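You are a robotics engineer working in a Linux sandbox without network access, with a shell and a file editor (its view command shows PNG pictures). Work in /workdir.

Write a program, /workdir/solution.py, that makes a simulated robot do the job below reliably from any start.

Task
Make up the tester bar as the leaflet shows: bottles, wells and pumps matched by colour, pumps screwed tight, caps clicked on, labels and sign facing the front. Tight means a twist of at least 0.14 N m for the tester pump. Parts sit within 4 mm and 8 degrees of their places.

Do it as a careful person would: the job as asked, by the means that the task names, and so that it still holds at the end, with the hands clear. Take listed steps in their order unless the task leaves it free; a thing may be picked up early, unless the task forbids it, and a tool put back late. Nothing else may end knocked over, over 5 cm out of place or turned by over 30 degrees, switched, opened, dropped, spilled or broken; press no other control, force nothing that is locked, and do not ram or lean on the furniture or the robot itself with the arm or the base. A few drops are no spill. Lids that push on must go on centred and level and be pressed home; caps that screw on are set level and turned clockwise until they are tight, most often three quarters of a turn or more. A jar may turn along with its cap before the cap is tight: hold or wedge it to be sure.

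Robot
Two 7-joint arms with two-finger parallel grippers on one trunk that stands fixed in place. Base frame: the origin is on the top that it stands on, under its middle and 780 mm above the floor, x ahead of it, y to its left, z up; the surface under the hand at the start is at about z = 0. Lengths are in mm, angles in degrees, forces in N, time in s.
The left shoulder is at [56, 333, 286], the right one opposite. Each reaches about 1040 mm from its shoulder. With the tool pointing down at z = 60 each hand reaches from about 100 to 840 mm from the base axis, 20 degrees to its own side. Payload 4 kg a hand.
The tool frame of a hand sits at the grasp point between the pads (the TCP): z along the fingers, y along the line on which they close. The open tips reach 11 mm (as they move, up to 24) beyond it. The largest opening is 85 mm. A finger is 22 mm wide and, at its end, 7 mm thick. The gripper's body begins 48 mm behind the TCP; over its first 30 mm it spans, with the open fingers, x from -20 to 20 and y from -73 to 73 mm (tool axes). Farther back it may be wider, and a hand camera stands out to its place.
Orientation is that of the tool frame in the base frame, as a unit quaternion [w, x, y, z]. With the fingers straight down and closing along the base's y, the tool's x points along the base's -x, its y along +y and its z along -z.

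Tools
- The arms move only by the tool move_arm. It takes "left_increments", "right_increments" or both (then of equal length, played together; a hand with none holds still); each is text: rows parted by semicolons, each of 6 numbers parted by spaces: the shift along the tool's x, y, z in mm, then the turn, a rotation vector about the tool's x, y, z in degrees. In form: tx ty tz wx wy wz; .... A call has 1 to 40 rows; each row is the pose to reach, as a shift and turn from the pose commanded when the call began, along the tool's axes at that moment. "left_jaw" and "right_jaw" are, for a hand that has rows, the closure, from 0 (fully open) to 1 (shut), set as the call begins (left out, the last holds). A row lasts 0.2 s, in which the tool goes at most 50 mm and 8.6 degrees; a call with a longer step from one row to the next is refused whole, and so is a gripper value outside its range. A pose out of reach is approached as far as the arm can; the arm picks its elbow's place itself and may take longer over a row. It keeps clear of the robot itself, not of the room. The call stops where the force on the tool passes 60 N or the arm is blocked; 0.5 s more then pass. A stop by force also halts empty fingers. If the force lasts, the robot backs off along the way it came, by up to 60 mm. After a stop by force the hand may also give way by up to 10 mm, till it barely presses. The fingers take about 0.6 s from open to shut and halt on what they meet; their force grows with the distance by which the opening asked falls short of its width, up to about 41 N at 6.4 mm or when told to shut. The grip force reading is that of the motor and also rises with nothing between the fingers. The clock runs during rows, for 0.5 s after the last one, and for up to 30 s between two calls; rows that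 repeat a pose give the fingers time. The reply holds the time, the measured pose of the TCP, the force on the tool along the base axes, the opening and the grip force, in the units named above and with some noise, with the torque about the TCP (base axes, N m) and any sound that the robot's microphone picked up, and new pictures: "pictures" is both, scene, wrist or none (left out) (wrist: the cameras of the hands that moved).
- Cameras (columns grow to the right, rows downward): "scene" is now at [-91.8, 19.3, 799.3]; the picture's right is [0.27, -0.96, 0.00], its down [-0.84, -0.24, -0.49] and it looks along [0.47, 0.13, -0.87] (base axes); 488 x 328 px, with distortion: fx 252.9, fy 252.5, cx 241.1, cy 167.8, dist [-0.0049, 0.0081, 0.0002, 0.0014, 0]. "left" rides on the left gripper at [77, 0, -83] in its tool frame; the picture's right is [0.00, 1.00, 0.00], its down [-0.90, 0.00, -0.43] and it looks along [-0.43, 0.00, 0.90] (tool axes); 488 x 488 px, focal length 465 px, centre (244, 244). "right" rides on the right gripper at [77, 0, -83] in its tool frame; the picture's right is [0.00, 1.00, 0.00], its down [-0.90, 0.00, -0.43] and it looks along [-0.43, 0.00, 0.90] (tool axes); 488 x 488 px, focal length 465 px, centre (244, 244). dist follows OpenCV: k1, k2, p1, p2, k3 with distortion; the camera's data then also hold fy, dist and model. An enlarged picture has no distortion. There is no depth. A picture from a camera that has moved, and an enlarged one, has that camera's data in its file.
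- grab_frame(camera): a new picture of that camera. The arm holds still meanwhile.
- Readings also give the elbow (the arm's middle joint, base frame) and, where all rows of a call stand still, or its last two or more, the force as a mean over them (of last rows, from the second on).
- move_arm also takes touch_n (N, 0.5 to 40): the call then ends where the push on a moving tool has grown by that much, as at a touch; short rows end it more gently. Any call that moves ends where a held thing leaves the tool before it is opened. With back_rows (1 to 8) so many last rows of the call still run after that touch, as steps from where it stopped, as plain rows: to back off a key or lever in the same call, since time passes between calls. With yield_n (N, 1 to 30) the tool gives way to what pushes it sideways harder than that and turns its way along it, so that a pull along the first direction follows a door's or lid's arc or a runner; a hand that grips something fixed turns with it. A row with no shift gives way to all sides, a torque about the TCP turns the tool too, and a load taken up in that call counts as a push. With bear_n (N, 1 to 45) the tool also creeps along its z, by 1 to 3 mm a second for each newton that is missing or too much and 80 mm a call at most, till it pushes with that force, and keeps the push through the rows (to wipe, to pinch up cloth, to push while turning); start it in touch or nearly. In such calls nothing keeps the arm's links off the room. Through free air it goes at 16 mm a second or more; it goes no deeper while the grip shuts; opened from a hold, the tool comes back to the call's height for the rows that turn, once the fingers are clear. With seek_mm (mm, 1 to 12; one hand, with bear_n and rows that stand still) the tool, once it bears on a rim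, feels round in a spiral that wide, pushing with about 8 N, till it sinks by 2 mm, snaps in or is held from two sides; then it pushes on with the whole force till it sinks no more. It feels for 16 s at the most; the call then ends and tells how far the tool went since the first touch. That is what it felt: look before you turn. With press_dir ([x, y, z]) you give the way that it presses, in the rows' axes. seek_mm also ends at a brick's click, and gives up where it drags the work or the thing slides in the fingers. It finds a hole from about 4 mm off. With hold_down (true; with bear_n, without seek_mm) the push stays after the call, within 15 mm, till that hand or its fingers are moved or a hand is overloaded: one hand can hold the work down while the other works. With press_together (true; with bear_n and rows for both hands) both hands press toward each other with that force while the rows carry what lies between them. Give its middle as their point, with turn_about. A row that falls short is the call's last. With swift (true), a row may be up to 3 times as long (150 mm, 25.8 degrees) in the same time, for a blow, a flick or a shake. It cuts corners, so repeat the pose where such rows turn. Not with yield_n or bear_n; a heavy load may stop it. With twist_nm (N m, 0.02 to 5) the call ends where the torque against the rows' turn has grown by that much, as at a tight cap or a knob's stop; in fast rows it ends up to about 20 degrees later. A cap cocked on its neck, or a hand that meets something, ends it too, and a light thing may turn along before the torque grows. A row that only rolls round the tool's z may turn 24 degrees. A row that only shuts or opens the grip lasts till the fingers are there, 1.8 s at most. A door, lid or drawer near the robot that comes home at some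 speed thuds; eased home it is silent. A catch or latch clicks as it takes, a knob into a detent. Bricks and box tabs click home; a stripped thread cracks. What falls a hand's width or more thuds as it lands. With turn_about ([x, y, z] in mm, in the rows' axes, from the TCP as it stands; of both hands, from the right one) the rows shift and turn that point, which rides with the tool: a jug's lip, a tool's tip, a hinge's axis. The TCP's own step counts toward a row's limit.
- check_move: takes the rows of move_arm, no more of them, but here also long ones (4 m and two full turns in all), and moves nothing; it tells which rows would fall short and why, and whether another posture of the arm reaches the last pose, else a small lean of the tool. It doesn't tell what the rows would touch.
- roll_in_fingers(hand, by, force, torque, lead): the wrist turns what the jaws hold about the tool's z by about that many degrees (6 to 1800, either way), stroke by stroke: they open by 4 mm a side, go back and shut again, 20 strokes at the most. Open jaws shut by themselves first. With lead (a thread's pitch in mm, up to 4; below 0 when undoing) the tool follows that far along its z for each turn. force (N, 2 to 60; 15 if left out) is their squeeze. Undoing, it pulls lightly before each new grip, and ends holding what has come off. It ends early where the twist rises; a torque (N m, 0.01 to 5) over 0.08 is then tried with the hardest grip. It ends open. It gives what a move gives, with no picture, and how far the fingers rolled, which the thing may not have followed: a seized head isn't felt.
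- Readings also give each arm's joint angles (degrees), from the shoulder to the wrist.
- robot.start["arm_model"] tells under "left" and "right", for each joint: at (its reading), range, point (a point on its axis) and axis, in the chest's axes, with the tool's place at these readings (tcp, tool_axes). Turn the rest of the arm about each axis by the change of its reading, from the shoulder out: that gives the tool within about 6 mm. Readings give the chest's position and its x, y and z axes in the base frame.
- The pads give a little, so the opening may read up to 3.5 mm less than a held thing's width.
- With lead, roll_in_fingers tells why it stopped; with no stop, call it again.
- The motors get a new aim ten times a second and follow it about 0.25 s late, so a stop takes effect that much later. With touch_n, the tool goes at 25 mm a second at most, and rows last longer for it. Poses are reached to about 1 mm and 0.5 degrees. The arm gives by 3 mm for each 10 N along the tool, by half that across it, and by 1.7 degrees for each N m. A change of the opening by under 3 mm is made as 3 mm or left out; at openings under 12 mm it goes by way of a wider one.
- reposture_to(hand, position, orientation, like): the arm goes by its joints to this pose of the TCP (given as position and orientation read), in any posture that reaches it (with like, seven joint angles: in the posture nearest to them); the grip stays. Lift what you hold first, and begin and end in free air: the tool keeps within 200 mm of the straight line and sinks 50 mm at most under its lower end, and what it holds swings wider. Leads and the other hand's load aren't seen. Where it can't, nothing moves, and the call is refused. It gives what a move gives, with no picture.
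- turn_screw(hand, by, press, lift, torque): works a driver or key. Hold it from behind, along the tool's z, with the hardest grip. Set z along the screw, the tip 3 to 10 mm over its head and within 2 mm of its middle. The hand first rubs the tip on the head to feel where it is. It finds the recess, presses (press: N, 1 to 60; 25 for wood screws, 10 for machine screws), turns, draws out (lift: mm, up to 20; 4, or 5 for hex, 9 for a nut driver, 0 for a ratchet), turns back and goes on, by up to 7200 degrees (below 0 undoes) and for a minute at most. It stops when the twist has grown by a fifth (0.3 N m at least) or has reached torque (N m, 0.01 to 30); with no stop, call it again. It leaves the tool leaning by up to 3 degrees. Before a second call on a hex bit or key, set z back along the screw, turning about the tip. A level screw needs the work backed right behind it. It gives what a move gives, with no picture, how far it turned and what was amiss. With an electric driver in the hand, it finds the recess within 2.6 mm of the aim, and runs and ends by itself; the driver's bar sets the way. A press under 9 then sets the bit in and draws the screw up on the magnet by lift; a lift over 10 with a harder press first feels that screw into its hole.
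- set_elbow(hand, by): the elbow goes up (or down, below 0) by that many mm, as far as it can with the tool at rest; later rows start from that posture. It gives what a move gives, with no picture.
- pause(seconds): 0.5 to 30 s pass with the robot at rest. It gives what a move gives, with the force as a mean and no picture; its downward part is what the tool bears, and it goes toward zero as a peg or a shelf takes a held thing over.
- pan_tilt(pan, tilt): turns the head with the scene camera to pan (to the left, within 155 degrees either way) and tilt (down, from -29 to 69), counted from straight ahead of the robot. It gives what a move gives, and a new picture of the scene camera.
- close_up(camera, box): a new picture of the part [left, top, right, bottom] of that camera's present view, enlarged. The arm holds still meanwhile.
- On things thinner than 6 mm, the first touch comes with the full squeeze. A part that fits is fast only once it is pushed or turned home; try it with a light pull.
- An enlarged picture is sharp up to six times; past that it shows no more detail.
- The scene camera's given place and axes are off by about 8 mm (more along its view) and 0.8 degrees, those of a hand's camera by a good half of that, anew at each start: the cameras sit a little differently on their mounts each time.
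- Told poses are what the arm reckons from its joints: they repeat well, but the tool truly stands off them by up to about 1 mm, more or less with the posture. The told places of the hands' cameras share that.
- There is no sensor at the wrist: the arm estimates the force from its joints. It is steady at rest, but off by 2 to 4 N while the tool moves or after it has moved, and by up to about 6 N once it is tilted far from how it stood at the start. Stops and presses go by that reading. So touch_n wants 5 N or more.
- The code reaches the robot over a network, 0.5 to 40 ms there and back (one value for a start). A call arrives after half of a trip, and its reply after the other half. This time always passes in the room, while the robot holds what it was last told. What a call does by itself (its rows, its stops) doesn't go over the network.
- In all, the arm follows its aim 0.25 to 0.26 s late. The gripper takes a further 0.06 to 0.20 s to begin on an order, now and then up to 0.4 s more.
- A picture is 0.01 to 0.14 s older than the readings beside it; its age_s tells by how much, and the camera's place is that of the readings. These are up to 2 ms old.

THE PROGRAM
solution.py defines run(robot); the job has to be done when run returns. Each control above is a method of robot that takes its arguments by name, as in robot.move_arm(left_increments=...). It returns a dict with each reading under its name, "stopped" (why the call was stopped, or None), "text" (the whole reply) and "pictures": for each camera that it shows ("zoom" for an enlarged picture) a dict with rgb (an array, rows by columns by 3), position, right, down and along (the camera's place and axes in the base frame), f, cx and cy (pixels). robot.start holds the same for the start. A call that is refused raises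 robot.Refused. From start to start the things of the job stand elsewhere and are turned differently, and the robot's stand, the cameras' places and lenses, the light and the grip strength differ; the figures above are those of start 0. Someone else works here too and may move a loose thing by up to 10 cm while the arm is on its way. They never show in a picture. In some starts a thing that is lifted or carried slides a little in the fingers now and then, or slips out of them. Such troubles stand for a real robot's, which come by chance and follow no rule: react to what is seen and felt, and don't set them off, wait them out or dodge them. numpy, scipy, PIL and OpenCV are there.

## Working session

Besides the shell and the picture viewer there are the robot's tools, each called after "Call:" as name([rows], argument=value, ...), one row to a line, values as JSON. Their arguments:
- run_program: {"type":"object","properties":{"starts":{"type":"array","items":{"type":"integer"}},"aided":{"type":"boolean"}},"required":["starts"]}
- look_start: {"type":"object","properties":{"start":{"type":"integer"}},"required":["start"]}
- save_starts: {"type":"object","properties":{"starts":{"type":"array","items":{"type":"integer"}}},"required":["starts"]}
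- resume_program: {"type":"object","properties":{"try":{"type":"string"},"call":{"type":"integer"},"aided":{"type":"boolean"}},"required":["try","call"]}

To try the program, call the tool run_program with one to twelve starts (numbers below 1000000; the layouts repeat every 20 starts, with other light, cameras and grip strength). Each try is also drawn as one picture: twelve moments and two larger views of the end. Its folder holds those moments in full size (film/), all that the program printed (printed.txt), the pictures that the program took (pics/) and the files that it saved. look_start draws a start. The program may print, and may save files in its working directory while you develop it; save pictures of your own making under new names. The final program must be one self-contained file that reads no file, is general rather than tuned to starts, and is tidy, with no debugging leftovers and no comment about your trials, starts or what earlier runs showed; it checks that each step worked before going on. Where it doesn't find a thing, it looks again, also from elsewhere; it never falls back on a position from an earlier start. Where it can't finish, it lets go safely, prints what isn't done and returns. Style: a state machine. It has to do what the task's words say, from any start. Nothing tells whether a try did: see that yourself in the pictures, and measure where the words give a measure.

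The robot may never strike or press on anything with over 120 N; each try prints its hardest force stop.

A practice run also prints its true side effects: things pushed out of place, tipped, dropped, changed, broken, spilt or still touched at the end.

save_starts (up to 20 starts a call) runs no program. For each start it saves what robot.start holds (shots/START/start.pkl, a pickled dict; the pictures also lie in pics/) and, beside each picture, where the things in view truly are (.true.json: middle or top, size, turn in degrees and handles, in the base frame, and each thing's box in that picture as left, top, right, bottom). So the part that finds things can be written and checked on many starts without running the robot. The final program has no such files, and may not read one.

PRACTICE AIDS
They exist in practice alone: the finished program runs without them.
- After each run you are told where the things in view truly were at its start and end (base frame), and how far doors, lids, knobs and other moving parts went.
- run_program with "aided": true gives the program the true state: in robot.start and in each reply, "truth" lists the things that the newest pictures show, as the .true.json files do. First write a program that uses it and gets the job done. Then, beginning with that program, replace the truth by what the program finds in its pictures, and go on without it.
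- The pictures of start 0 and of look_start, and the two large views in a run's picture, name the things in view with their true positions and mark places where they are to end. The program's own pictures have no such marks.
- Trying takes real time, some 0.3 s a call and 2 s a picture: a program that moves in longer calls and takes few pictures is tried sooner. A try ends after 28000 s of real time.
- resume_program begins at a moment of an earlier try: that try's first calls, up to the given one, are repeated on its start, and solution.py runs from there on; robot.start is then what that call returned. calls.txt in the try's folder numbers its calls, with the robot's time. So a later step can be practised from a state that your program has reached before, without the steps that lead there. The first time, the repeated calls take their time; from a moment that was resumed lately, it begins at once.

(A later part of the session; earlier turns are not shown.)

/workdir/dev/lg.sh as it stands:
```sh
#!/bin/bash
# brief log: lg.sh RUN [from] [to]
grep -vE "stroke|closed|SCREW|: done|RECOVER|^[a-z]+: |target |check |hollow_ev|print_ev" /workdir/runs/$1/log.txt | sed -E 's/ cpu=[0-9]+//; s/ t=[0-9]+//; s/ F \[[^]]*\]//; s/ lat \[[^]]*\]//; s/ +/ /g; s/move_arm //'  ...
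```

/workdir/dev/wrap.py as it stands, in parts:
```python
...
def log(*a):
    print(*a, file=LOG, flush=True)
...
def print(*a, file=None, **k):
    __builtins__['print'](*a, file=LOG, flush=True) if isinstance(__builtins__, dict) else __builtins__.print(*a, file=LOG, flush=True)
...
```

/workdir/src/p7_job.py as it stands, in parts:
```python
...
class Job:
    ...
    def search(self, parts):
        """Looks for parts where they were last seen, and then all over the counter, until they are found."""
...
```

Call:
run_program(starts=[2,4,5,6,8,14], aided=true)

```text
start 2: the program ran to its end; ended at 1616 s after 1021 calls; force stops 0; side effects: none; picture: runs/018_start2/film.png
truly, at the start (base frame, mm): tester bottle middle [335.0, 565.0, 66.0], turned -82.0 degrees; tester bottle middle [413.0, 560.0, 66.0], turned -104.0 degrees; tester bottle middle [340.0, 475.0, 66.0], turned -70.0 degrees; tester bottle middle [415.0, 472.0, 66.0], turned -96.0 degrees; tester sign middle [245.0, 525.0, 29.0], turned -90.0 degrees; tester pump middle [440.0, -221.0, 79.0], turned -90.0 degrees; dust cap middle [220.0, -231.0, 21.0], turned 121.0 degrees; tester pump middle [370.0, -221.0, 79.0], turned -90.0 degrees; dust cap middle [234.0, -297.0, 21.0], turned -61.0 degrees; tester pump middle [440.0, -291.0, 79.0], turned -90.0 degrees; dust cap middle [281.0, -218.0, 25.0], turned 180.0 degrees; tester pump middle [370.0, -291.0, 79.0], turned -90.0 degrees; dust cap middle [281.0, -290.0, 25.0], turned 180.0 degrees; flip lid middle [655.0, -59.0, 265.0], turned to -0.0 degrees (shut 0.0, open 165.0); conditioner bottle middle [577.0, 359.0, 161.0], turned -90.0 degrees; flip lid middle [655.0, 15.0, 265.0], turned to -0.0 degrees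 (shut 0.0, open 165.0)
truly, at the end (base frame, mm): tester bottle middle [261.0, 337.0, 82.0], turned -90.0 degrees; tester bottle middle [261.0, 259.0, 82.0], turned -90.0 degrees; tester bottle middle [261.0, 181.0, 82.0], turned -90.0 degrees; tester bottle middle [261.0, 102.0, 82.0], turned -92.0 degrees; tester sign middle [205.0, 221.0, 45.0], turned -90.0 degrees; tester pump middle [261.0, 337.0, 107.0], turned 146.0 degrees; dust cap middle [261.0, 102.0, 160.0], turned -79.0 degrees; tester pump middle [261.0, 259.0, 107.0], turned 132.0 degrees; dust cap middle [261.0, 181.0, 160.0], turned -109.0 degrees; tester pump middle [261.0, 181.0, 107.0], turned -131.0 degrees; dust cap middle [261.0, 337.0, 160.0], turned 105.0 degrees; tester pump middle [261.0, 102.0, 107.0], turned -108.0 degrees; dust cap middle [261.0, 259.0, 160.0], turned 93.0 degrees; hair towel middle [72.0, 828.0, 29.0], its own corners [[171.0, 885.0, 3.0], [51.0, 802.0, 5.0], [-33.0, 891.0, 3.0], [194.0, 818.0, 9.0]], 19% lying open; lab beaker middle [395.0, 675.0, 48.0], turned 180.0 degrees; block of goods-in forms middle [265.0, -510.0, 5.0], turned -90.0 degrees
truly, parts that move: flip lid turns from 0 (shut) to 165 (open) degrees: -0 at the start, -0 to -0 on the way, -0 at the end; flip lid turns from 0 (shut) to 165 (open) degrees: -0 at the start, -0 to -0 on the way, -0 at the end; flip lid turns from 0 (shut) to 165 (open) degrees: -0 at the start, -0 to -0 on the way, -0 at the end; flip lid turns from 0 (shut) to 165 (open) degrees: -0 at the start, -0 to -0 on the way, -0 at the end; price checker switch slides from 0 (shut) to 14 (open) mm: 0 at the start, 0 to 0 on the way, 0 at the end; ticket printer switch slides from 0 (shut) to 14 (open) mm: 0 at the start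, 0 to 0 on the way, 0 at the end; print key slides from 0 (shut) to 4 (open) mm: -0 at the start, -0 to -0 on the way, -0 at the end; kitchen scale tare button slides from 0 (shut) to 2 (open) mm: -0 at the start, -0 to -0 on the way, -0 at the end

start 4: the program ran to its end; ended at 694 s after 461 calls; force stops 0; side effects: none; picture: runs/018_start4/film.png
truly, at the start (base frame, mm): tester bottle middle [335.0, 615.0, 66.0], turned -82.0 degrees; tester bottle middle [421.0, 603.0, 66.0], turned -177.0 degrees; tester bottle middle [348.0, 541.0, 66.0], turned -29.0 degrees; tester bottle middle [415.0, 522.0, 66.0], turned -96.0 degrees; tester sign middle [245.0, 575.0, 29.0], turned -90.0 degrees; tester pump middle [440.0, -171.0, 79.0], turned -90.0 degrees; dust cap middle [217.0, -168.0, 25.0], turned 180.0 degrees; tester pump middle [370.0, -171.0, 79.0], turned -90.0 degrees; dust cap middle [200.0, -248.0, 21.0], turned -78.0 degrees; tester pump middle [440.0, -241.0, 79.0], turned -90.0 degrees; dust cap middle [280.0, -181.0, 21.0], turned 101.0 degrees; tester pump middle [370.0, -241.0, 79.0], turned -90.0 degrees; dust cap middle [281.0, -240.0, 25.0], turned 180.0 degrees; flip lid middle [655.0, 65.0, 265.0], turned to -0.0 degrees (shut 0.0, open 165.0); conditioner bottle middle [593.0, 148.0, 161.0], turned -89.0 degrees; flip lid middle [655.0, -107.0, 270.0], turned to -0.0 degrees (shut 0.0, open 165.0)
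truly, at the end (base frame, mm): tester bottle middle [260.0, 387.0, 82.0], turned -91.0 degrees; tester bottle middle [421.0, 603.0, 66.0], turned -177.0 degrees; tester bottle middle [348.0, 541.0, 66.0], turned -29.0 degrees; tester bottle middle [415.0, 522.0, 66.0], turned -96.0 degrees; tester sign middle [205.0, 271.0, 45.0], turned -90.0 degrees; tester pump middle [260.0, 387.0, 107.0], turned 128.0 degrees; dust cap middle [260.0, 387.0, 160.0], turned -20.0 degrees; tester pump middle [370.0, -171.0, 79.0], turned -90.0 degrees; dust cap middle [198.0, -249.0, 21.0], turned -168.0 degrees; tester pump middle [440.0, -241.0, 79.0], turned -90.0 degrees; dust cap middle [277.0, -182.0, 21.0], turned -169.0 degrees; tester pump middle [370.0, -241.0, 79.0], turned -90.0 degrees; dust cap middle [281.0, -240.0, 25.0], turned 180.0 degrees; hair towel middle [72.0, 878.0, 29.0], its own corners [[171.0, 935.0, 3.0], [51.0, 852.0, 5.0], [-33.0, 941.0, 3.0], [194.0, 868.0, 9.0]], 19% lying open; lab beaker middle [395.0, 725.0, 48.0], turned 180.0 degrees
truly, parts that move: flip lid turns from 0 (shut) to 165 (open) degrees: -0 at the start, -0 to -0 on the way, -0 at the end; flip lid turns from 0 (shut) to 165 (open) degrees: -0 at the start, -0 to -0 on the way, -0 at the end; flip lid turns from 0 (shut) to 165 (open) degrees: -0 at the start, -0 to -0 on the way, -0 at the end; price checker switch slides from 0 (shut) to 14 (open) mm: 0 at the start, 0 to 0 on the way, 0 at the end; flip lid turns from 0 (shut) to 165 (open) degrees: -0 at the start, -0 to -0 on the way, -0 at the end; ticket printer switch slides from 0 (shut) to 14 (open) mm: 0 at the start, 0 to 0 on the way, 0 at the end; print key slides from 0 (shut) to 4 (open) mm: -0 at the start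, -0 to -0 on the way, -0 at the end; kitchen scale tare button slides from 0 (shut) to 2 (open) mm: -0 at the start, -0 to -0 on the way, -0 at the end

start 5: the program ran to its end; ended at 1421 s after 897 calls; force stops 0; side effects: none; picture: runs/018_start5/film.png
truly, at the start (base frame, mm): tester bottle middle [421.0, 620.0, 66.0], turned 74.0 degrees; tester bottle middle [340.0, 525.0, 66.0], turned -70.0 degrees; tester bottle middle [421.0, 542.0, 66.0], turned 139.0 degrees; tester sign middle [245.0, 575.0, 29.0], turned -90.0 degrees; tester pump middle [440.0, -171.0, 79.0], turned -90.0 degrees; dust cap middle [206.0, -168.0, 21.0], turned 16.0 degrees; tester pump middle [370.0, -171.0, 79.0], turned -90.0 degrees; dust cap middle [217.0, -240.0, 25.0], turned 180.0 degrees; tester pump middle [440.0, -241.0, 79.0], turned -90.0 degrees; dust cap middle [281.0, -168.0, 25.0], turned 180.0 degrees; tester pump middle [370.0, -241.0, 79.0], turned -90.0 degrees; dust cap middle [281.0, -240.0, 25.0], turned 180.0 degrees; conditioner bottle middle [577.0, 507.0, 161.0], turned -90.0 degrees; conditioner bottle middle [592.0, 424.0, 161.0], turned -84.0 degrees; conditioner bottle middle [578.0, 329.0, 161.0], turned -82.0 degrees; conditioner bottle middle [578.0, 587.0, 161.0], turned -92.0 degrees
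truly, at the end (base frame, mm): tester bottle middle [261.0, 386.0, 82.0], turned -91.0 degrees; tester bottle middle [260.0, 309.0, 82.0], turned -92.0 degrees; tester bottle middle [261.0, 231.0, 82.0], turned -90.0 degrees; tester bottle middle [260.0, 153.0, 82.0], turned -91.0 degrees; tester sign middle [206.0, 270.0, 45.0], turned -90.0 degrees; tester pump middle [261.0, 386.0, 107.0], turned 128.0 degrees; dust cap middle [260.0, 153.0, 160.0], turned -147.0 degrees; tester pump middle [260.0, 309.0, 107.0], turned 90.0 degrees; dust cap middle [261.0, 386.0, 160.0], turned -134.0 degrees; tester pump middle [261.0, 231.0, 107.0], turned -152.0 degrees; dust cap middle [260.0, 309.0, 160.0], turned -154.0 degrees; tester pump middle [260.0, 153.0, 107.0], turned 151.0 degrees; dust cap middle [261.0, 231.0, 160.0], turned -44.0 degrees; hair towel middle [72.0, 878.0, 29.0], its own corners [[171.0, 935.0, 3.0], [51.0, 852.0, 5.0], [-33.0, 941.0, 3.0], [194.0, 868.0, 9.0]], 19% lying open; lab beaker middle [395.0, 725.0, 48.0], turned 180.0 degrees
truly, parts that move: flip lid turns from 0 (shut) to 165 (open) degrees: -0 at the start, -0 to -0 on the way, -0 at the end; flip lid turns from 0 (shut) to 165 (open) degrees: -0 at the start, -0 to -0 on the way, -0 at the end; flip lid turns from 0 (shut) to 165 (open) degrees: -0 at the start, -0 to -0 on the way, -0 at the end; flip lid turns from 0 (shut) to 165 (open) degrees: -0 at the start, -0 to -0 on the way, -0 at the end; price checker switch slides from 0 (shut) to 14 (open) mm: 0 at the start, 0 to 0 on the way, 0 at the end; flip lid turns from 0 (shut) to 165 (open) degrees: -0 at the start, -0 to -0 on the way, -0 at the end; ticket printer switch slides from 0 (shut) to 14 (open) mm: 0 at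 the start, 0 to 0 on the way, 0 at the end; print key slides from 0 (shut) to 4 (open) mm: -0 at the start, -0 to -0 on the way, -0 at the end

start 6: the program ran to its end; ended at 1669 s after 1162 calls; force stops 0; side effects: none; picture: runs/018_start6/film.png
truly, at the start (base frame, mm): tester bottle middle [335.0, 615.0, 66.0], turned -82.0 degrees; tester bottle middle [413.0, 610.0, 66.0], turned -104.0 degrees; tester bottle middle [331.0, 531.0, 66.0], turned 112.0 degrees; tester bottle middle [415.0, 522.0, 66.0], turned -96.0 degrees; tester sign middle [245.0, 575.0, 29.0], turned -90.0 degrees; tester pump middle [440.0, -171.0, 79.0], turned -90.0 degrees; dust cap middle [217.0, -168.0, 25.0], turned 180.0 degrees; tester pump middle [370.0, -171.0, 79.0], turned -90.0 degrees; dust cap middle [217.0, -240.0, 25.0], turned 180.0 degrees; tester pump middle [440.0, -241.0, 79.0], turned -90.0 degrees; dust cap middle [269.0, -172.0, 21.0], turned -78.0 degrees; tester pump middle [370.0, -241.0, 79.0], turned -90.0 degrees; dust cap middle [281.0, -240.0, 25.0], turned 180.0 degrees; conditioner bottle middle [585.0, 492.0, 161.0], turned -89.0 degrees; conditioner bottle middle [577.0, 409.0, 161.0], turned -90.0 degrees; conditioner bottle middle [575.0, 582.0, 161.0], turned -90.0 degrees
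truly, at the end (base frame, mm): tester bottle middle [260.0, 387.0, 82.0], turned -93.0 degrees; tester bottle middle [260.0, 308.0, 82.0], turned -93.0 degrees; tester bottle middle [260.0, 230.0, 82.0], turned -93.0 degrees; tester bottle middle [260.0, 153.0, 82.0], turned -92.0 degrees; tester sign middle [205.0, 271.0, 45.0], turned -90.0 degrees; tester pump middle [260.0, 387.0, 107.0], turned 85.0 degrees; dust cap middle [260.0, 387.0, 160.0], turned -40.0 degrees; tester pump middle [260.0, 308.0, 107.0], turned -127.0 degrees; dust cap middle [260.0, 308.0, 160.0], turned -127.0 degrees; tester pump middle [260.0, 230.0, 107.0], turned -132.0 degrees; dust cap middle [260.0, 153.0, 160.0], turned 178.0 degrees; tester pump middle [260.0, 153.0, 107.0], turned 148.0 degrees; dust cap middle [260.0, 230.0, 160.0], turned 134.0 degrees; hair towel middle [72.0, 878.0, 29.0], its own corners [[170.0, 935.0, 3.0], [51.0, 852.0, 5.0], [-33.0, 941.0, 3.0], [194.0, 868.0, 9.0]], 19% lying open; lab beaker middle [395.0, 725.0, 48.0], turned -180.0 degrees
truly, parts that move: flip lid turns from 0 (shut) to 165 (open) degrees: -0 at the start, -0 to -0 on the way, -0 at the end; flip lid turns from 0 (shut) to 165 (open) degrees: -0 at the start, -0 to -0 on the way, -0 at the end; flip lid turns from 0 (shut) to 165 (open) degrees: -0 at the start, -0 to -0 on the way, -0 at the end; flip lid turns from 0 (shut) to 165 (open) degrees: -0 at the start, -0 to -0 on the way, -0 at the end; ticket printer switch slides from 0 (shut) to 14 (open) mm: 0 at the start, 0 to 0 on the way, 0 at the end; print key slides from 0 (shut) to 4 (open) mm: -0 at the start, -0 to -0 on the way, -0 at the end; kitchen scale tare button slides from 0 (shut) to 2 (open) mm: -0 at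 the start, -0 to -0 on the way, -0 at the end; price checker switch slides from 0 (shut) to 14 (open) mm: 0 at the start, 0 to 0 on the way, 0 at the end

start 8: the program ran to its end; ended at 1428 s after 922 calls; force stops 0; side effects: none; picture: runs/018_start8/film.png
truly, at the start (base frame, mm): tester bottle middle [272.0, 605.0, 66.0], turned -171.0 degrees; tester bottle middle [381.0, 607.0, 66.0], turned 21.0 degrees; tester bottle middle [290.0, 525.0, 66.0], turned -70.0 degrees; tester bottle middle [365.0, 522.0, 66.0], turned -96.0 degrees; tester sign middle [195.0, 575.0, 29.0], turned -90.0 degrees; tester pump middle [390.0, -171.0, 79.0], turned -90.0 degrees; dust cap middle [167.0, -168.0, 25.0], turned 180.0 degrees; tester pump middle [320.0, -171.0, 79.0], turned -90.0 degrees; dust cap middle [167.0, -240.0, 25.0], turned 180.0 degrees; tester pump middle [390.0, -241.0, 79.0], turned -90.0 degrees; dust cap middle [231.0, -168.0, 25.0], turned 180.0 degrees; tester pump middle [320.0, -241.0, 79.0], turned -90.0 degrees; dust cap middle [246.0, -247.0, 21.0], turned -148.0 degrees; flip lid middle [605.0, 65.0, 265.0], turned to -0.0 degrees (shut 0.0, open 165.0); flip lid middle [605.0, -107.0, 270.0], turned to -0.0 degrees (shut 0.0, open 165.0); conditioner bottle middle [530.0, 142.0, 161.0], turned -90.0 degrees
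truly, at the end (base frame, mm): tester bottle middle [210.0, 386.0, 82.0], turned -88.0 degrees; tester bottle middle [210.0, 309.0, 82.0], turned -93.0 degrees; tester bottle middle [210.0, 231.0, 82.0], turned -93.0 degrees; tester bottle middle [210.0, 153.0, 82.0], turned -93.0 degrees; tester sign middle [155.0, 271.0, 45.0], turned -90.0 degrees; tester pump middle [210.0, 386.0, 112.0], turned 51.0 degrees; dust cap middle [210.0, 309.0, 160.0], turned 40.0 degrees; tester pump middle [210.0, 309.0, 107.0], turned 24.0 degrees; dust cap middle [210.0, 231.0, 160.0], turned 118.0 degrees; tester pump middle [210.0, 231.0, 107.0], turned 5.0 degrees; dust cap middle [210.0, 153.0, 160.0], turned -58.0 degrees; tester pump middle [210.0, 153.0, 107.0], turned 126.0 degrees; dust cap middle [247.0, -249.0, 21.0], turned -58.0 degrees; tester bar middle [193.0, 270.0, 29.0], turned -90.0 degrees; leaflet middle [375.0, 252.0, 133.0], turned -88.0 degrees; kit board middle [295.0, 200.0, 49.0], turned -90.0 degrees
truly, parts that move: flip lid turns from 0 (shut) to 165 (open) degrees: -0 at the start, -0 to -0 on the way, -0 at the end; flip lid turns from 0 (shut) to 165 (open) degrees: -0 at the start, -0 to -0 on the way, -0 at the end; flip lid turns from 0 (shut) to 165 (open) degrees: -0 at the start, -0 to -0 on the way, -0 at the end; price checker switch slides from 0 (shut) to 14 (open) mm: 0 at the start, 0 to 0 on the way, 0 at the end; ticket printer switch slides from 0 (shut) to 14 (open) mm: 0 at the start, 0 to 0 on the way, 0 at the end; roll cover turns from 0 (shut) to 110 (open) degrees: -0 at the start, -0 to -0 on the way, -0 at the end; flip lid turns from 0 (shut) to 165 (open) degrees: 0 at the start, 0 to 0 on the way, -0 at the end;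 kitchen scale tare button slides from 0 (shut) to 2 (open) mm: -0 at the start, -0 to -0 on the way, -0 at the end

start 14: the program ran to its end; ended at 1657 s after 1166 calls; force stops 0; side effects: none; picture: runs/018_start14/film.png
truly, at the start (base frame, mm): tester bottle middle [273.0, 574.0, 66.0], turned -61.0 degrees; tester bottle middle [363.0, 560.0, 66.0], turned -104.0 degrees; tester bottle middle [290.0, 475.0, 66.0], turned -70.0 degrees; tester bottle middle [365.0, 472.0, 66.0], turned -96.0 degrees; tester sign middle [195.0, 525.0, 29.0], turned -90.0 degrees; tester pump middle [390.0, -221.0, 79.0], turned -90.0 degrees; dust cap middle [167.0, -218.0, 25.0], turned 180.0 degrees; tester pump middle [320.0, -221.0, 79.0], turned -90.0 degrees; dust cap middle [167.0, -290.0, 25.0], turned 180.0 degrees; tester pump middle [390.0, -291.0, 79.0], turned -90.0 degrees; dust cap middle [231.0, -218.0, 25.0], turned 180.0 degrees; tester pump middle [320.0, -291.0, 79.0], turned -90.0 degrees; dust cap middle [221.0, -278.0, 21.0], turned -89.0 degrees; conditioner bottle middle [527.0, 285.0, 161.0], turned -90.0 degrees; conditioner bottle middle [523.0, 362.0, 161.0], turned -90.0 degrees; conditioner bottle middle [541.0, 203.0, 161.0], turned -89.0 degrees
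truly, at the end (base frame, mm): tester bottle middle [210.0, 336.0, 82.0], turned -89.0 degrees; tester bottle middle [210.0, 259.0, 82.0], turned -92.0 degrees; tester bottle middle [210.0, 181.0, 82.0], turned -92.0 degrees; tester bottle middle [365.0, 472.0, 66.0], turned -96.0 degrees; tester sign middle [254.0, 462.0, 10.0], turned -120.0 degrees; tester pump middle [210.0, 336.0, 112.0], turned 100.0 degrees; dust cap middle [210.0, 259.0, 160.0], turned 81.0 degrees; tester pump middle [210.0, 259.0, 107.0], turned -112.0 degrees; dust cap middle [167.0, -290.0, 25.0], turned 180.0 degrees; tester pump middle [210.0, 181.0, 107.0], turned -48.0 degrees; dust cap middle [210.0, 181.0, 160.0], turned 61.0 degrees; tester pump middle [320.0, -291.0, 79.0], turned -90.0 degrees; dust cap middle [219.0, -278.0, 21.0], turned -179.0 degrees; lab beaker middle [345.0, 675.0, 48.0], turned 180.0 degrees; hair towel middle [22.0, 828.0, 29.0], its own corners [[121.0, 885.0, 3.0], [1.0, 802.0, 5.0], [-83.0, 891.0, 3.0], [144.0, 818.0, 9.0]], 19% lying open; print key middle [475.0, -648.0, 101.0], slid to -0.0 (shut 0.0, open 4.0)
truly, parts that move: flip lid turns from 0 (shut) to 165 (open) degrees: -0 at the start, -0 to -0 on the way, -0 at the end; flip lid turns from 0 (shut) to 165 (open) degrees: -0 at the start, -0 to -0 on the way, -0 at the end; flip lid turns from 0 (shut) to 165 (open) degrees: -0 at the start, -0 to -0 on the way, -0 at the end; price checker switch slides from 0 (shut) to 14 (open) mm: 0 at the start, 0 to 0 on the way, 0 at the end; ticket printer switch slides from 0 (shut) to 14 (open) mm: 0 at the start, 0 to 0 on the way, 0 at the end; print key slides from 0 (shut) to 4 (open) mm: -0 at the start, -0 to -0 on the way, -0 at the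 end; flip lid turns from 0 (shut) to 165 (open) degrees: 0 at the start, 0 to 0 on the way, -0 at the end; kitchen scale tare button slides from 0 (shut) to 2 (open) mm: -0 at the start, -0 to -0 on the way, -0 at the end
```

```bash
cd /workdir; for s in 2 4 5 6 8 14; do echo "== $s"; grep -E "TROUBLE|STOP [a-z]|REFUSED|thud|Traceback|Error|END" runs/018_start$s/log.txt | sed -E 's/ +/ /g; s/#[0-9]+ //' | cut -c1-170 | uniq -c; done
```

```text
== 2
      1  reposture_to STOP stopped (right hand): the held thing left the tool; the commanded pose heard: thud L [170.0, 709.6, 379.3] R [295.4, -39.9, 218.8]
      1 TROUBLE carry the right arm was stopped on its way (stopped (right hand): the held thing left the tool; the commanded pose is now the measured one)
      1 END calls 1021 pics 105 t=1616 []
== 4
      9 TROUBLE choose no bottle can be got for its place
      1 END calls 461 pics 62 t=694 ['bottle of the orange well', 'bottle of the yellow well', 'bottle of the green well', 'pump of the orange well', 'pump of the yellow well', '
== 5
      1 END calls 897 pics 92 t=1421 []
== 6
      1 TROUBLE seat the blue cap does not go into its place
      1 TROUBLE check the red sign is not in its place
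      3 TROUBLE choose no sign can be got for its place
      1 END calls 1162 pics 108 t=1669 ['sign']
== 8
      1 TROUBLE check the orange bottle is not in its place
      8 TROUBLE screw there is no free way for the right arm
      1 TROUBLE finish the right arm fell short of its aim (out of reach)
      1 END calls 922 pics 93 t=1428 ['pump of the brown well', 'cap of the brown well']
== 14
      1 TROUBLE seat the yellow bottle does not go into its place
      1 TROUBLE carry the target is out of reach with this hold
      1  move_arm STOP stopped in row 4 (right hand): the held thing left the tool; the comma heard: thud L [170.6, 709.8, 379.9] R [171.9, -60.8, 259.0]
      1 TROUBLE carry the right arm fell short of its aim (stopped in row 4 (right hand): the held thing left the tool; the commanded pose is now the measured one)
      3 TROUBLE choose no bottle can be got for its place
      8 TROUBLE screw there is no free way for the right arm
      1  reposture_to STOP stopped (left hand): the held thing left the tool; the commanded pose heard: thud L [302.9, 466.6, 357.7] R [170.2, -710.3, 380.5]
      1 TROUBLE carry the left arm was stopped on its way (stopped (left hand): the held thing left the tool; the commanded pose is now the measured one)
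      3 TROUBLE choose no sign can be got for its place
      1 END calls 1166 pics 104 t=1657 ['bottle of the green well', 'pump of the brown well', 'pump of the green well', 'cap of the brown well', 'cap of the green well', 'sign']
```

```bash
cd /workdir && head -12 runs/018_start4/log.txt | cut -c1-400; echo; dev/lg.sh 018_start14 5 60
```

```text
#4 t=5 cpu=0 SURVEY 
  right mount [ 1.5 -3.  -4.7  0.1 -0.4  0.3] bar [259.4 269.2  23.6] 180.0
  left mount [-1.1  6.4 -9.2 -0.1 -0.1  0.1] bar [260.8 269.9  23.6] 180.0
  ['brown', 'orange', 'yellow', 'green'] leaflet None clutter [([352.0, -144.0], [16.0, 12.0]), ([255.0, -314.0], [30.0, 18.0]), ([354.0, -270.0], [12.0, 17.0]), ([417.0, -207.0], [73.0, 75.0])]
  brown bottle [335.8 614.7  66. ] | orange bottle [421.5 602.8  66. ] | yellow bottle [348.7 540.9  66. ] | green bottle [415.6 521.8  66. ] | brown pump [ 438.7 -172.5  121. ] | orange pump [ 369.  -172.4  121. ] | yellow pump [ 438.7 -242.1  121. ] | green pump [ 369.  -242.1  121. ] | blue cap [ 278.9 -181.5   21.2] | blue cap [ 199.4 -248.9   21.2] | blue cap [ 280. -241.   25.] | blue cap [ 
   print_evidence -0.70
   print_evidence 1.00
   print_evidence 1.00
   print_evidence -0.42
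   print_evidence 1.00
   print_evidence 1.00
#113 t=201 cpu=15 PICK left brown bottle at [335.5 615.   66. ] slant 0 w32 cost 10 lean 15/15 side 99/90 final well 0

 brown bottle [275.3 574.2 66. ] | orange bottle [365. 559.8 66. ] | yellow bottle [291.6 475.2 66. ] | green bottle [366.7 471.8 66. ] | brown pump [
#101 PICK left brown bottle at [275.2 574.6 66. ] slant 0 w32 cost 18 lean 37/37 side 119/90 final well 0
 #119 grip [ 0. 0. 0. 0. -0. 0.] m 0.44>0.57 open 30.7 TRUE [-0.3 -0.1 0.7] tilt 1
 #126 poke [0. 0.] gap 0.9 touch
#137 PICK left yellow bottle at [291.7 475.3 66. ] slant 0 w48 cost 34 lean 0/0 side -160/180 final well 2
 #158 grip [-0. 0. -0. 0. -0. 0.] m 0.60>0.70 open 46.1 TRUE [0.2 0.5 0.7] tilt 1
 #161 poke [0. 0.] gap 21.7 touch
 #165 poke [1.2 1.9] gap 21.5 touch
 #169 poke [-1.2 -1.9] gap 21.6 touch
 #173 poke [-1.2 1.9] gap 21.4 touch
 #177 poke [ 1.2 -1.9] gap 21.4 touch
 #181 poke [2.4 0. ] gap 20.7 touch
 #185 poke [-2.4 0. ] gap 20.7 touch
 #189 poke [4.8 0. ] gap 20.6 touch
 #193 poke [-4.8 0. ] gap 20.3 touch
 #197 grip [-3.9 -0.3 1.8 -0.1 2.7 0. ] m 0.32>0.64 open 46.1 TRUE [ 1.8 1.1 -0.6] tilt 5
 #200 grip [ 0. 0. -0. 0. 0. 0.] m 0.67>0.63 open 46.1 TRUE [ 5. 1.1 -1.7] tilt 2
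 #207 poke [0. 0.] gap 24.4 touch
 #211 poke [1.2 1.9] gap 25.1 touch
 #215 poke [-1.2 -1.9] gap 24.6 touch
 #219 poke [-1.2 1.9] gap 24.5 touch
 #223 poke [ 1.2 -1.9] gap 24.5 touch
 #226 poke [2.4 0. ] gap 28.0 touch
 #230 poke [-2.4 0. ] gap 27.7 touch
 #233 poke [3.6 1.9] gap 28.2 touch
 #237 poke [-3.6 -1.9] gap 27.2 touch
 #241 poke [-3.6 1.9] gap 27.5 touch
 #245 poke [ 3.6 -1.9] gap 27.9 touch
 #249 poke [0. 4.1] gap 28.1 touch
 #253 poke [ 0. -4.1] gap 27.8 touch
 #256 poke [4.8 0. ] gap 28.0 touch
 #260 poke [-4.8 0. ] gap 27.1 touch
 #264 poke [7.2 0. ] gap 28.2 touch
 #268 poke [-7.2 0. ] gap 22.6 touch
 #272 poke [9.6 0. ] gap 20.2 touch
 #276 poke [-9.6 0. ] gap 21.7 touch
 #280 grip [ 0.4 -0. 2.9 -0. 4.9 -0. ] m 0.48>0.66 open 46.1 TRUE [6.6 0.8 0.7] tilt 7
 #283 grip [-0. 0. -0. 0. 0. 0.] m 0.66>0.67 open 46.1 TRUE [ 4.4 1.2 -2.6] tilt 2
 #290 poke [0. 0.] gap 24.6 touch
 #294 poke [1.2 1.9] gap 24.7 touch
 #298 poke [-1.2 -1.9] gap 24.3 touch
 #302 poke [-1.2 1.9] gap 24.3 touch
 #306 poke [ 1.2 -1.9] gap 24.5 touch
 #310 poke [2.4 0. ] gap 24.9 touch
 #314 poke [-2.4 0. ] gap 24.3 touch
 #318 poke [3.6 1.9] gap 24.7 touch
 #320 poke [-3.6 -1.9] gap 19.6 touch
 #324 poke [-3.6 1.9] gap 19.6 touch
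 #328 poke [ 3.6 -1.9] gap 18.5 touch
 #332 poke [0. 4.1] gap 19.5 touch
 #336 poke [ 0. -4.1] gap 20.2 touch
 #340 poke [4.8 0. ] gap 18.1 touch
 #344 poke [-4.8 0. ] gap 19.2 touch
 #347 poke [7.2 0. ] gap 17.3 touch
 #351 poke [-7.2 0. ] gap 18.6 touch
 #354 poke [9.6 0. ] gap 16.0 touch
```

```bash
cd /workdir && for s in 2 4 5 6 8 14; do grep -m1 leaflet runs/018_start$s/log.txt | cut -c38-90; done; cat dev/v7.py | head -40; ls runs/018_start4/pics | head -40 | tr '\n' ' '; cat runs/018_start4/pics/$(ls runs/018_start4/pics | grep json | sed -n 5p) | head -c 600; head -5 runs/018_start4/calls.txt | cut -c1-200
```

```text
n'] leaflet [430.1 211.6  -0.6] clutter [([354.0, -20
n'] leaflet None clutter [([352.0, -144.0], [16.0, 12
n'] leaflet [418.9 249.8   0.2] clutter [([354.0, -14
n'] leaflet [423.9 235.1   0.1] clutter [([356.0, -14
n'] leaflet [374.8 251.5   0.6] clutter [([207.0, -31
n'] leaflet None clutter [([297.0, -199.0], [17.0, 12
from vis import *
M=pickle.load(open('dev/mounts.pkl','rb')); items=[]
def mk(lean,L,w,z0): return Shape([(apply(shift(z=z0)@turn(y=-lean)@shift(z=L/2)@turn(y=90),rectangle(0,L/2,w)),'white')],[],[(0,1,1,1,0)],[np.eye(4)])
D=[]
for d in RUNS:
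    off,log,T=load(d); A,V=views_of(log)
    for s in A: A[s].mount=M[d,s][0]
    t=[t for t in T if t['name']=='leaflet'][0]
    D.append(([V[k] for k in('S_bar','S_left','S_mid','S_right','S_leaf') if k in V],shift(*t['centre'][:2])@turn(z=t['yaw']-90)@shift(96)))
def score(x):
    sh=mk(*x[:4]); tot=0
    for vs,p in D:
        for v in vs:
            o=Outline(v,sh,None,p@shift(x[4]),8.0)
            if len(o.points): e,wi,wo=o.agreement(np.zeros((1,2))); tot+=(e+wi-wo)[0]*len(o.points)
    return tot
x=np.array([30,305,210,0,0.])
for it in range(3):
    for k,span in((0,6),(2,6),(1,24),(3,5),(4,5)):
        x=max((x+np.eye(5)[k]*s for s in np.linspace(-span,span,25)),key=score)
    print(x,score(x))
sh=mk(*x[:4])
print([round(np.mean([merit(v,sh,None,p@shift(x[4])) for v in vs]),2) for vs,p in D])
000_left.json 000_left.png 000_right.json 000_right.png 000_scene.json 000_scene.png 015_right.json 015_right.png 020_right.json 020_right.png 026_right.json 026_right.png 033_right.json 033_right.png 038_right.json 038_right.png 045_right.json 045_right.png 050_right.json 050_right.png 062_left.json 062_left.png 069_left.json 069_left.png 075_left.json 075_left.png 083_left.json 083_left.png 087_left.json 087_left.png 096_left.json 096_left.png 100_left.json 100_left.png 105_left.json 105_left.png 110_left.json 110_left.png 116_left.json 116_left.png {"position": [192.9, 179.2, 211.4], "right": [0.3915, 0.9202, -0.0055], "down": [0.8298, -0.3505, 0.4342], "along": [0.3976, -0.1746, -0.9009], "f": 464.8, "cx": 244.0, "cy": 244.0, "age_s": 0.048}1 1.1 s move_arm
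2 1.9 s reposture_to
3 2.6 s move_arm
4 4.8 s reposture_to
5 9.2 s reposture_to
```

```bash
cd /workdir && dev/lg.sh 018_start14 60 200 | grep -v poke | cut -c1-140; echo; grep -A3 -B12 "TROUBLE.*check" runs/018_start8/log.txt | cut -c1-150;  grep -A3 -B8 "TROUBLE.*check" runs/018_start6/log.txt | cut -c1-150
```

```text
TROUBLE #358 seat the yellow bottle does not go into its place
#391 PICK left yellow bottle at [162.8 -59.5 66. ] slant 0 w32 cost 4 lean 8/8 side -97/-90 final well 2
 #409 grip [ 0. 0. -0. -0. 0. 0.] m 0.42>0.51 open 30.7 TRUE [-1.6 0.5 0.1] tilt 1
#428 PICK left orange bottle at [365.2 560.4 66. ] slant 0 w32 cost 45 lean 30/30 side 77/90 STAGE well 1
 #451 grip [ 0. -0. 0. -0. -0. -0.] m 0.35>0.41 open 29.9 TRUE [ 9.1 -0.1 18.5] tilt 1
 #490 grip [-5.8 0.1 2.2 -0. -2.7 0.8] m 0.30>0.42 open 29.9 TRUE [ 8.7 0.1 17.7] tilt 1
 #493 grip [ 0. 0. 0. -0. 0. -0.] m 0.39>0.40 open 29.9 TRUE [12.8 -0.4 15.7] tilt 3
 #571 grip [-4.6 0.1 -1.8 -0. 6.1 1.4] m 0.30>0.44 open 30.4 TRUE [17.9 -0.5 12. ] tilt 9
 #574 grip [-5.9 0.1 0.4 -0. 2.5 0.6] m 0.40>0.47 open 30.4 TRUE [17.7 -0.3 15.2] tilt 6
#609 PICK right orange bottle at [173.4 -64.1 66. ] slant 0 w32 cost 8 lean 0/0 side 136/90 final well 1
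 #629 STOP stopped in row 4 (right hand): the held thing left the tool; the comma heard: thud L [170.6, 709.8, 379.9] R [171.9, -60.8, 259.0
TROUBLE #629 carry the right arm fell short of its aim (stopped in row 4 (right hand): the held thing left the tool; the commanded pose is n
#655 PICK right orange bottle at [173.3 -61.4 66. ] slant 0 w32 cost 8 lean 0/0 side 135/90 final well 1
 #679 grip [ 0. -0. 0. 0. -0. 0.] m 0.66>0.69 open 30.7 TRUE [-1. -0. -0.6] tilt 1
TROUBLE #702 choose no bottle can be got for its place
TROUBLE #707 choose no bottle can be got for its place
TROUBLE #712 choose no bottle can be got for its place
#720 PICK left yellow pump at [ 390. -292.6 121. ] slant 0 w30 cost 6 lean 8/8 side -60/160 final well 2
 #740 grip [-1.1 0.1 -0.6 0. -0.5 0.1] m 0.60>0.78 open 29.3 TRUE [-1.6 -0.1 -1.1] tilt 0
 #743 grip [-0.1 -0.1 -0.1 -0. 0. -0.1] m 0.71>0.70 open 29.3 TRUE [0.1 0.3 0. ] tilt 0
 #746 grip [ 0.2 0.1 -0.1 0. 0.1 0.1] m 0.74>0.77 open 29.3 TRUE [ 0.6 0.3 -0.5] tilt 1
#818 PICK left orange pump at [ 321. -222.6 121. ] slant 0 w30 cost 7 lean 8/8 side 160/-40 final well 1
 #837 grip [ 1.3 -0.2 1.7 -0.1 -0.6 0.2] m 0.39>0.66 open 29.6 TRUE [-1. -0.4 1.8] tilt 0
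 #840 grip [ 0.1 -0.1 -0.1 -0. 0. 0. ] m 0.67>0.67 open 29.6 TRUE [-2.1 0.3 -0.2] tilt 0
 #846 grip [ 0. 0. -0.1 -0. 0. 0. ] m 0.73>0.74 open 29.6 TRUE [-2.5 -0. -0.2] tilt 0
#937 PICK left brown pump at [ 391.4 -222.7 121. ] slant 0 w30 cost 8 lean 15/15 side 180/20 final well 0
 #956 grip [ 0.7 0.1 0.2 0. -0.1 -0. ] m 0.66>0.73 open 29.6 TRUE [-1.5 0.3 0.5] tilt 0
 #960 grip [ 0.4 -0. 0.1 -0. -0. 0.1] m 0.76>0.77 open 29.6 TRUE [-2. -0.4 -0.4] tilt 0
TROUBLE #979 screw there is no free way for the right arm
TROUBLE #981 screw there is no free way for the right arm
TROUBLE #983 screw there is no free way for the right arm
TROUBLE #984 screw there is no free way for the right arm
TROUBLE #985 screw there is no free way for the right arm
TROUBLE #986 screw there is no free way for the right arm
TROUBLE #987 screw there is no free way for the right arm
TROUBLE #988 screw there is no free way for the right arm
#1024 PICK right blue cap at [ 166.5 -217.2 25. ] slant 0 w26 cost 13 lean 22/22 side 60/-40 final well 1
 #1044 grip [ 0.3 0.1 0.3 -0. 0. 0. ] m 0.70>0.73 open 26.4 TRUE [-0.4 0.5 -0.2] tilt 0
 #1052 push z 143.9 20 False
 #1053 heard: snap
 #1053 push z 130.2 28 True
#1065 PICK left blue cap at [ 230.3 -217.2 25. ] slant 0 w26 cost 13 lean 0/0 side -20/-140 final well 2
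 #1093 grip [-0.5 -0.1 -0.2 0. -0. -0. ] m 0.66>0.72 open 26.1 TRUE [-0.9 0.6 -0.3] tilt 1
 #1101 heard: snap
 #1101 push z 143.2 20 True
#1124 PICK left red sign at [195.7 525.6 29. ] slant 0 w4 cost 35 lean 8/8 side 90/90 STAGE well None
 #1136 reposture_to STOP stopped (left hand): the held thing left the tool; the commanded pose heard: thud L [302.9, 466.6, 357.7] R [170.2,
TROUBLE #1136 carry the left arm was stopped on its way (stopped (left hand): the held thing left the tool; the commanded pose is now the me
TROUBLE #1151 choose no sign can be got for its place
TROUBLE #1156 choose no sign can be got for its place
TROUBLE #1161 choose no sign can be got for its place
#1162 REVIEW 
#1162 FINISH 
Not done: bottle of the green well, pump of the brown well, pump of the green well, cap of the brown well, cap of the green well, sign
END calls 1166 pics 104 ['bottle of the green well', 'pump of the brown well', 'pump of the green well', 'cap of the brown well', 'cap of th

  #202 target [ 0.1 -0.5] m 0.93
  #209 poke [0. 0.] gap -0.5 lat [ 0.3 -0.3] F [0.5 0.3 0.3] touch
  #214 check m 0.76 d 0.4 a 2.6
bottle of the yellow well: done
#221 t=339 cpu=17 PICK left orange bottle at [381.1 606.9  66. ] slant 0 w48 cost 34 lean 15/15 side 110/-0 final well 1
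  #233 closed open 46.4 F [-0.1  1.3 -0.2]
  #240 grip [-5.   0.   0.4  0.   4.2 -0.3] m 0.43>0.64 open 46.4 TRUE [-0.2 -0.3  0. ] tilt 1
  #240 target [-0.1 -0.1] m 0.90
  #243 grip [ 0.  0.  0. -0.  0. -0.] m 0.57>0.60 open 46.4 TRUE [ 3.6 -0.3  0.3] tilt 3
  #243 target [ 0. -0.] m 0.88
  #250 poke [0. 0.] gap 1.5 lat [ 0.1 -0.1] F [ 2.3 -0.9  0.9] touch
  #255 check m 0.62 d 1.0 a 7.3
TROUBLE #255 check the orange bottle is not in its place
check: the orange bottle is not in its place
#255 t=382 cpu=18 RECOVER 
   print_evidence -1.00
  #1072 grip [-0.  0. -0.  0. -0. -0.] m 0.61>0.65 open 3.9 TRUE [-0.4 -0.1 -0.2] tilt 0
  #1079 poke [0. 0.] gap -0.0 lat [ 0.8 -0.4] F [0.1 1.9 1.8] touch
#1088 t=1553 cpu=32 PICK right red sign at [244.7 -10.2  29. ] slant 0 w4 cost 20 lean 0/0 side 90/90 final well None
  #1106 closed open 3.9 F [ 0.2  0.8 -0.3]
  #1113 grip [ 0.  0. -0.  0.  0. -0.] m 0.83>0.86 open 3.9 TRUE [ 0.3 -0.4  0.5] tilt 0
  #1113 target [-0.2  0.1] m 0.79
  #1120 poke [0. 0.] gap 0.9 lat [0.  0.4] F [-1.4  0.9 -1. ] touch
  #1125 check m 0.32 d 0.6 a 0.2
TROUBLE #1125 check the red sign is not in its place
check: the red sign is not in its place
#1125 t=1606 cpu=33 RECOVER 
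   print_evidence -0.98
```

```bash
cd /workdir && ls -l --time-style=+%H:%M runs/018*/log.txt | awk '{print $6,$7}' | tr '\n' ' '; echo; python3 - <<'E'
import re,glob,numpy as np
for f in sorted(glob.glob('/workdir/runs/01[48]*/log.txt')):
    first=False; out=[]
    for l in open(f):
        if ' PICK ' in l: first=True; what=' '.join(l.split()[4:7])
        m=re.search(r'grip .*TRUE \[(.*)\] tilt (\d+)',l)
        if m and first:
            first=False; v=np.array(m.group(1).split(),float)
            if np.linalg.norm(v)>2.6: out.append('%s %s t%s'%(what,v,m.group(2)))
    print(f.split('/')[3], out)
E
tail -8 runs/018_start8/log.txt | cut -c1-200; grep -B75 "TROUBLE.*seat" runs/018_start6/log.txt | grep -E "PICK|grip|target|poke \[ ?0\.  ?0\. ?\]" | cut -c1-130; grep -B22 "TROUBLE.*seat" runs/018_start6/log.txt | grep poke | awk '{printf "%s ", $0}' | grep -oE "gap [0-9.]+" | tr '\n' ' '
```

```text
10:06 runs/018_start14/log.txt 10:02 runs/018_start2/log.txt 09:40 runs/018_start4/log.txt 09:58 runs/018_start5/log.txt 10:05 runs/018_start6/log.txt 09:58 runs/018_start8/log.txt 
014_start1 ['left red sign [ 3.9 -0.4 -7.7] t0']
014_start11 []
014_start3 []
014_start8 []
018_start14 ['left orange bottle [ 9.1 -0.1 18.5] t1']
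018_start2 ['left yellow bottle [ 0.3 -0.5 13.4] t0', 'left orange bottle [-1.  -0.1  6.5] t0', 'left red sign [-1.8  0.4  2.2] t1']
018_start4 ['left red sign [2.4 0.3 3.8] t2']
018_start5 []
018_start6 ['left green bottle [-0.4  0.1  6. ] t1', 'left green pump [-1.1  0.4 -2.9] t0']
018_start8 ['right orange bottle [ 1.5  0.1 -2.3] t0']
  #921 check m 0.78 d 0.4 a 0.3
sign: done
#921 t=1426 cpu=40 REVIEW 
#921 t=1426 cpu=40 FINISH 
TROUBLE #922 finish the right arm fell short of its aim (out of reach)
finish: the right arm fell short of its aim (out of reach)
Not done: pump of the brown well, cap of the brown well
END calls 922 pics 93 t=1428 ['pump of the brown well', 'cap of the brown well']
#703 t=1071 cpu=26 PICK left blue cap at [ 280.5 -239.7   25. ] slant 0 w26 cost 18 lean 8/8 side 20/-20 final well 2
  #723 grip [-0.3 -0.1 -0.4  0.   0.1 -0. ] m 0.77>0.81 open 26.0 TRUE [ 0.3 -0.5 -0. ] tilt 0
  #723 target [-0.1 -0.4] m 0.80
#750 t=1144 cpu=27 PICK left blue cap at [ 266.2 -172.    21.2] slant 90 w26 cost 23 lean 37/53 side 102/60 final well 3
  #769 grip [-3.8 -0.   5.4  0.  12.  -0.2] m 0.59>0.80 open 26.5 TRUE [-0.8 -0.2 -0.3] tilt 1
  #769 target [ 0.2 -0.9] m 0.67
  #772 grip [-0.3  0.  -2.   0.   6.4 -0. ] m 0.60>0.85 open 26.0 TRUE [ 0.6  0.4 -6.5] tilt 8
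  #772 target [0. 0.] m 0.00
  #775 grip [-0.2 -0.1 -0.2  0.   0.  -0.1] m 0.73>0.83 open 26.0 TRUE [-1.2 -0.3 -5.3] tilt 15
  #775 target [0. 0.] m 0.00
  #784 poke [0. 0.] gap 27.8 lat [-0.   0.7] F [3.4 1.6 3. ] touch
  #815 grip [ 0.6  0.  -1.5 -0.   4.1 -0. ] m 0.73>0.83 open 26.0 TRUE [-0.4  0.  -5.7] tilt 13
  #815 target [0. 0.] m 0.00
  #818 grip [ 0.1  0.  -0.   0.   0.   0. ] m 0.84>0.84 open 26.0 TRUE [-2.1  0.  -3.8] tilt 17
  #818 target [-0.6  4.2] m 0.28
  #829 poke [0. 0.] gap 29.4 lat [ 0.4 -0.5] F [3.8 1.  2.4] touch
  #901 grip [-0.2 -0.  -0.2 -0.   0.  -0. ] m 0.83>0.85 open 26.0 TRUE [-1.6  0.2 -3.8] tilt 16
  #901 target [0. 0.] m 0.00
  #910 poke [0. 0.] gap 29.1 lat [ 0.2 -0. ] F [2.8 1.5 2.6] touch
gap 26.1 gap 29.1 gap 29.1 gap 29.0 gap 29.2 gap 28.9 gap 29.0 gap 28.9 gap 28.8 gap 28.8 gap 28.6 gap 28.7 gap 28.8 gap 28.6 gap 28.2 gap 28.1 gap 28.0 gap 27.0 gap 28.0 gap 8.7 
```

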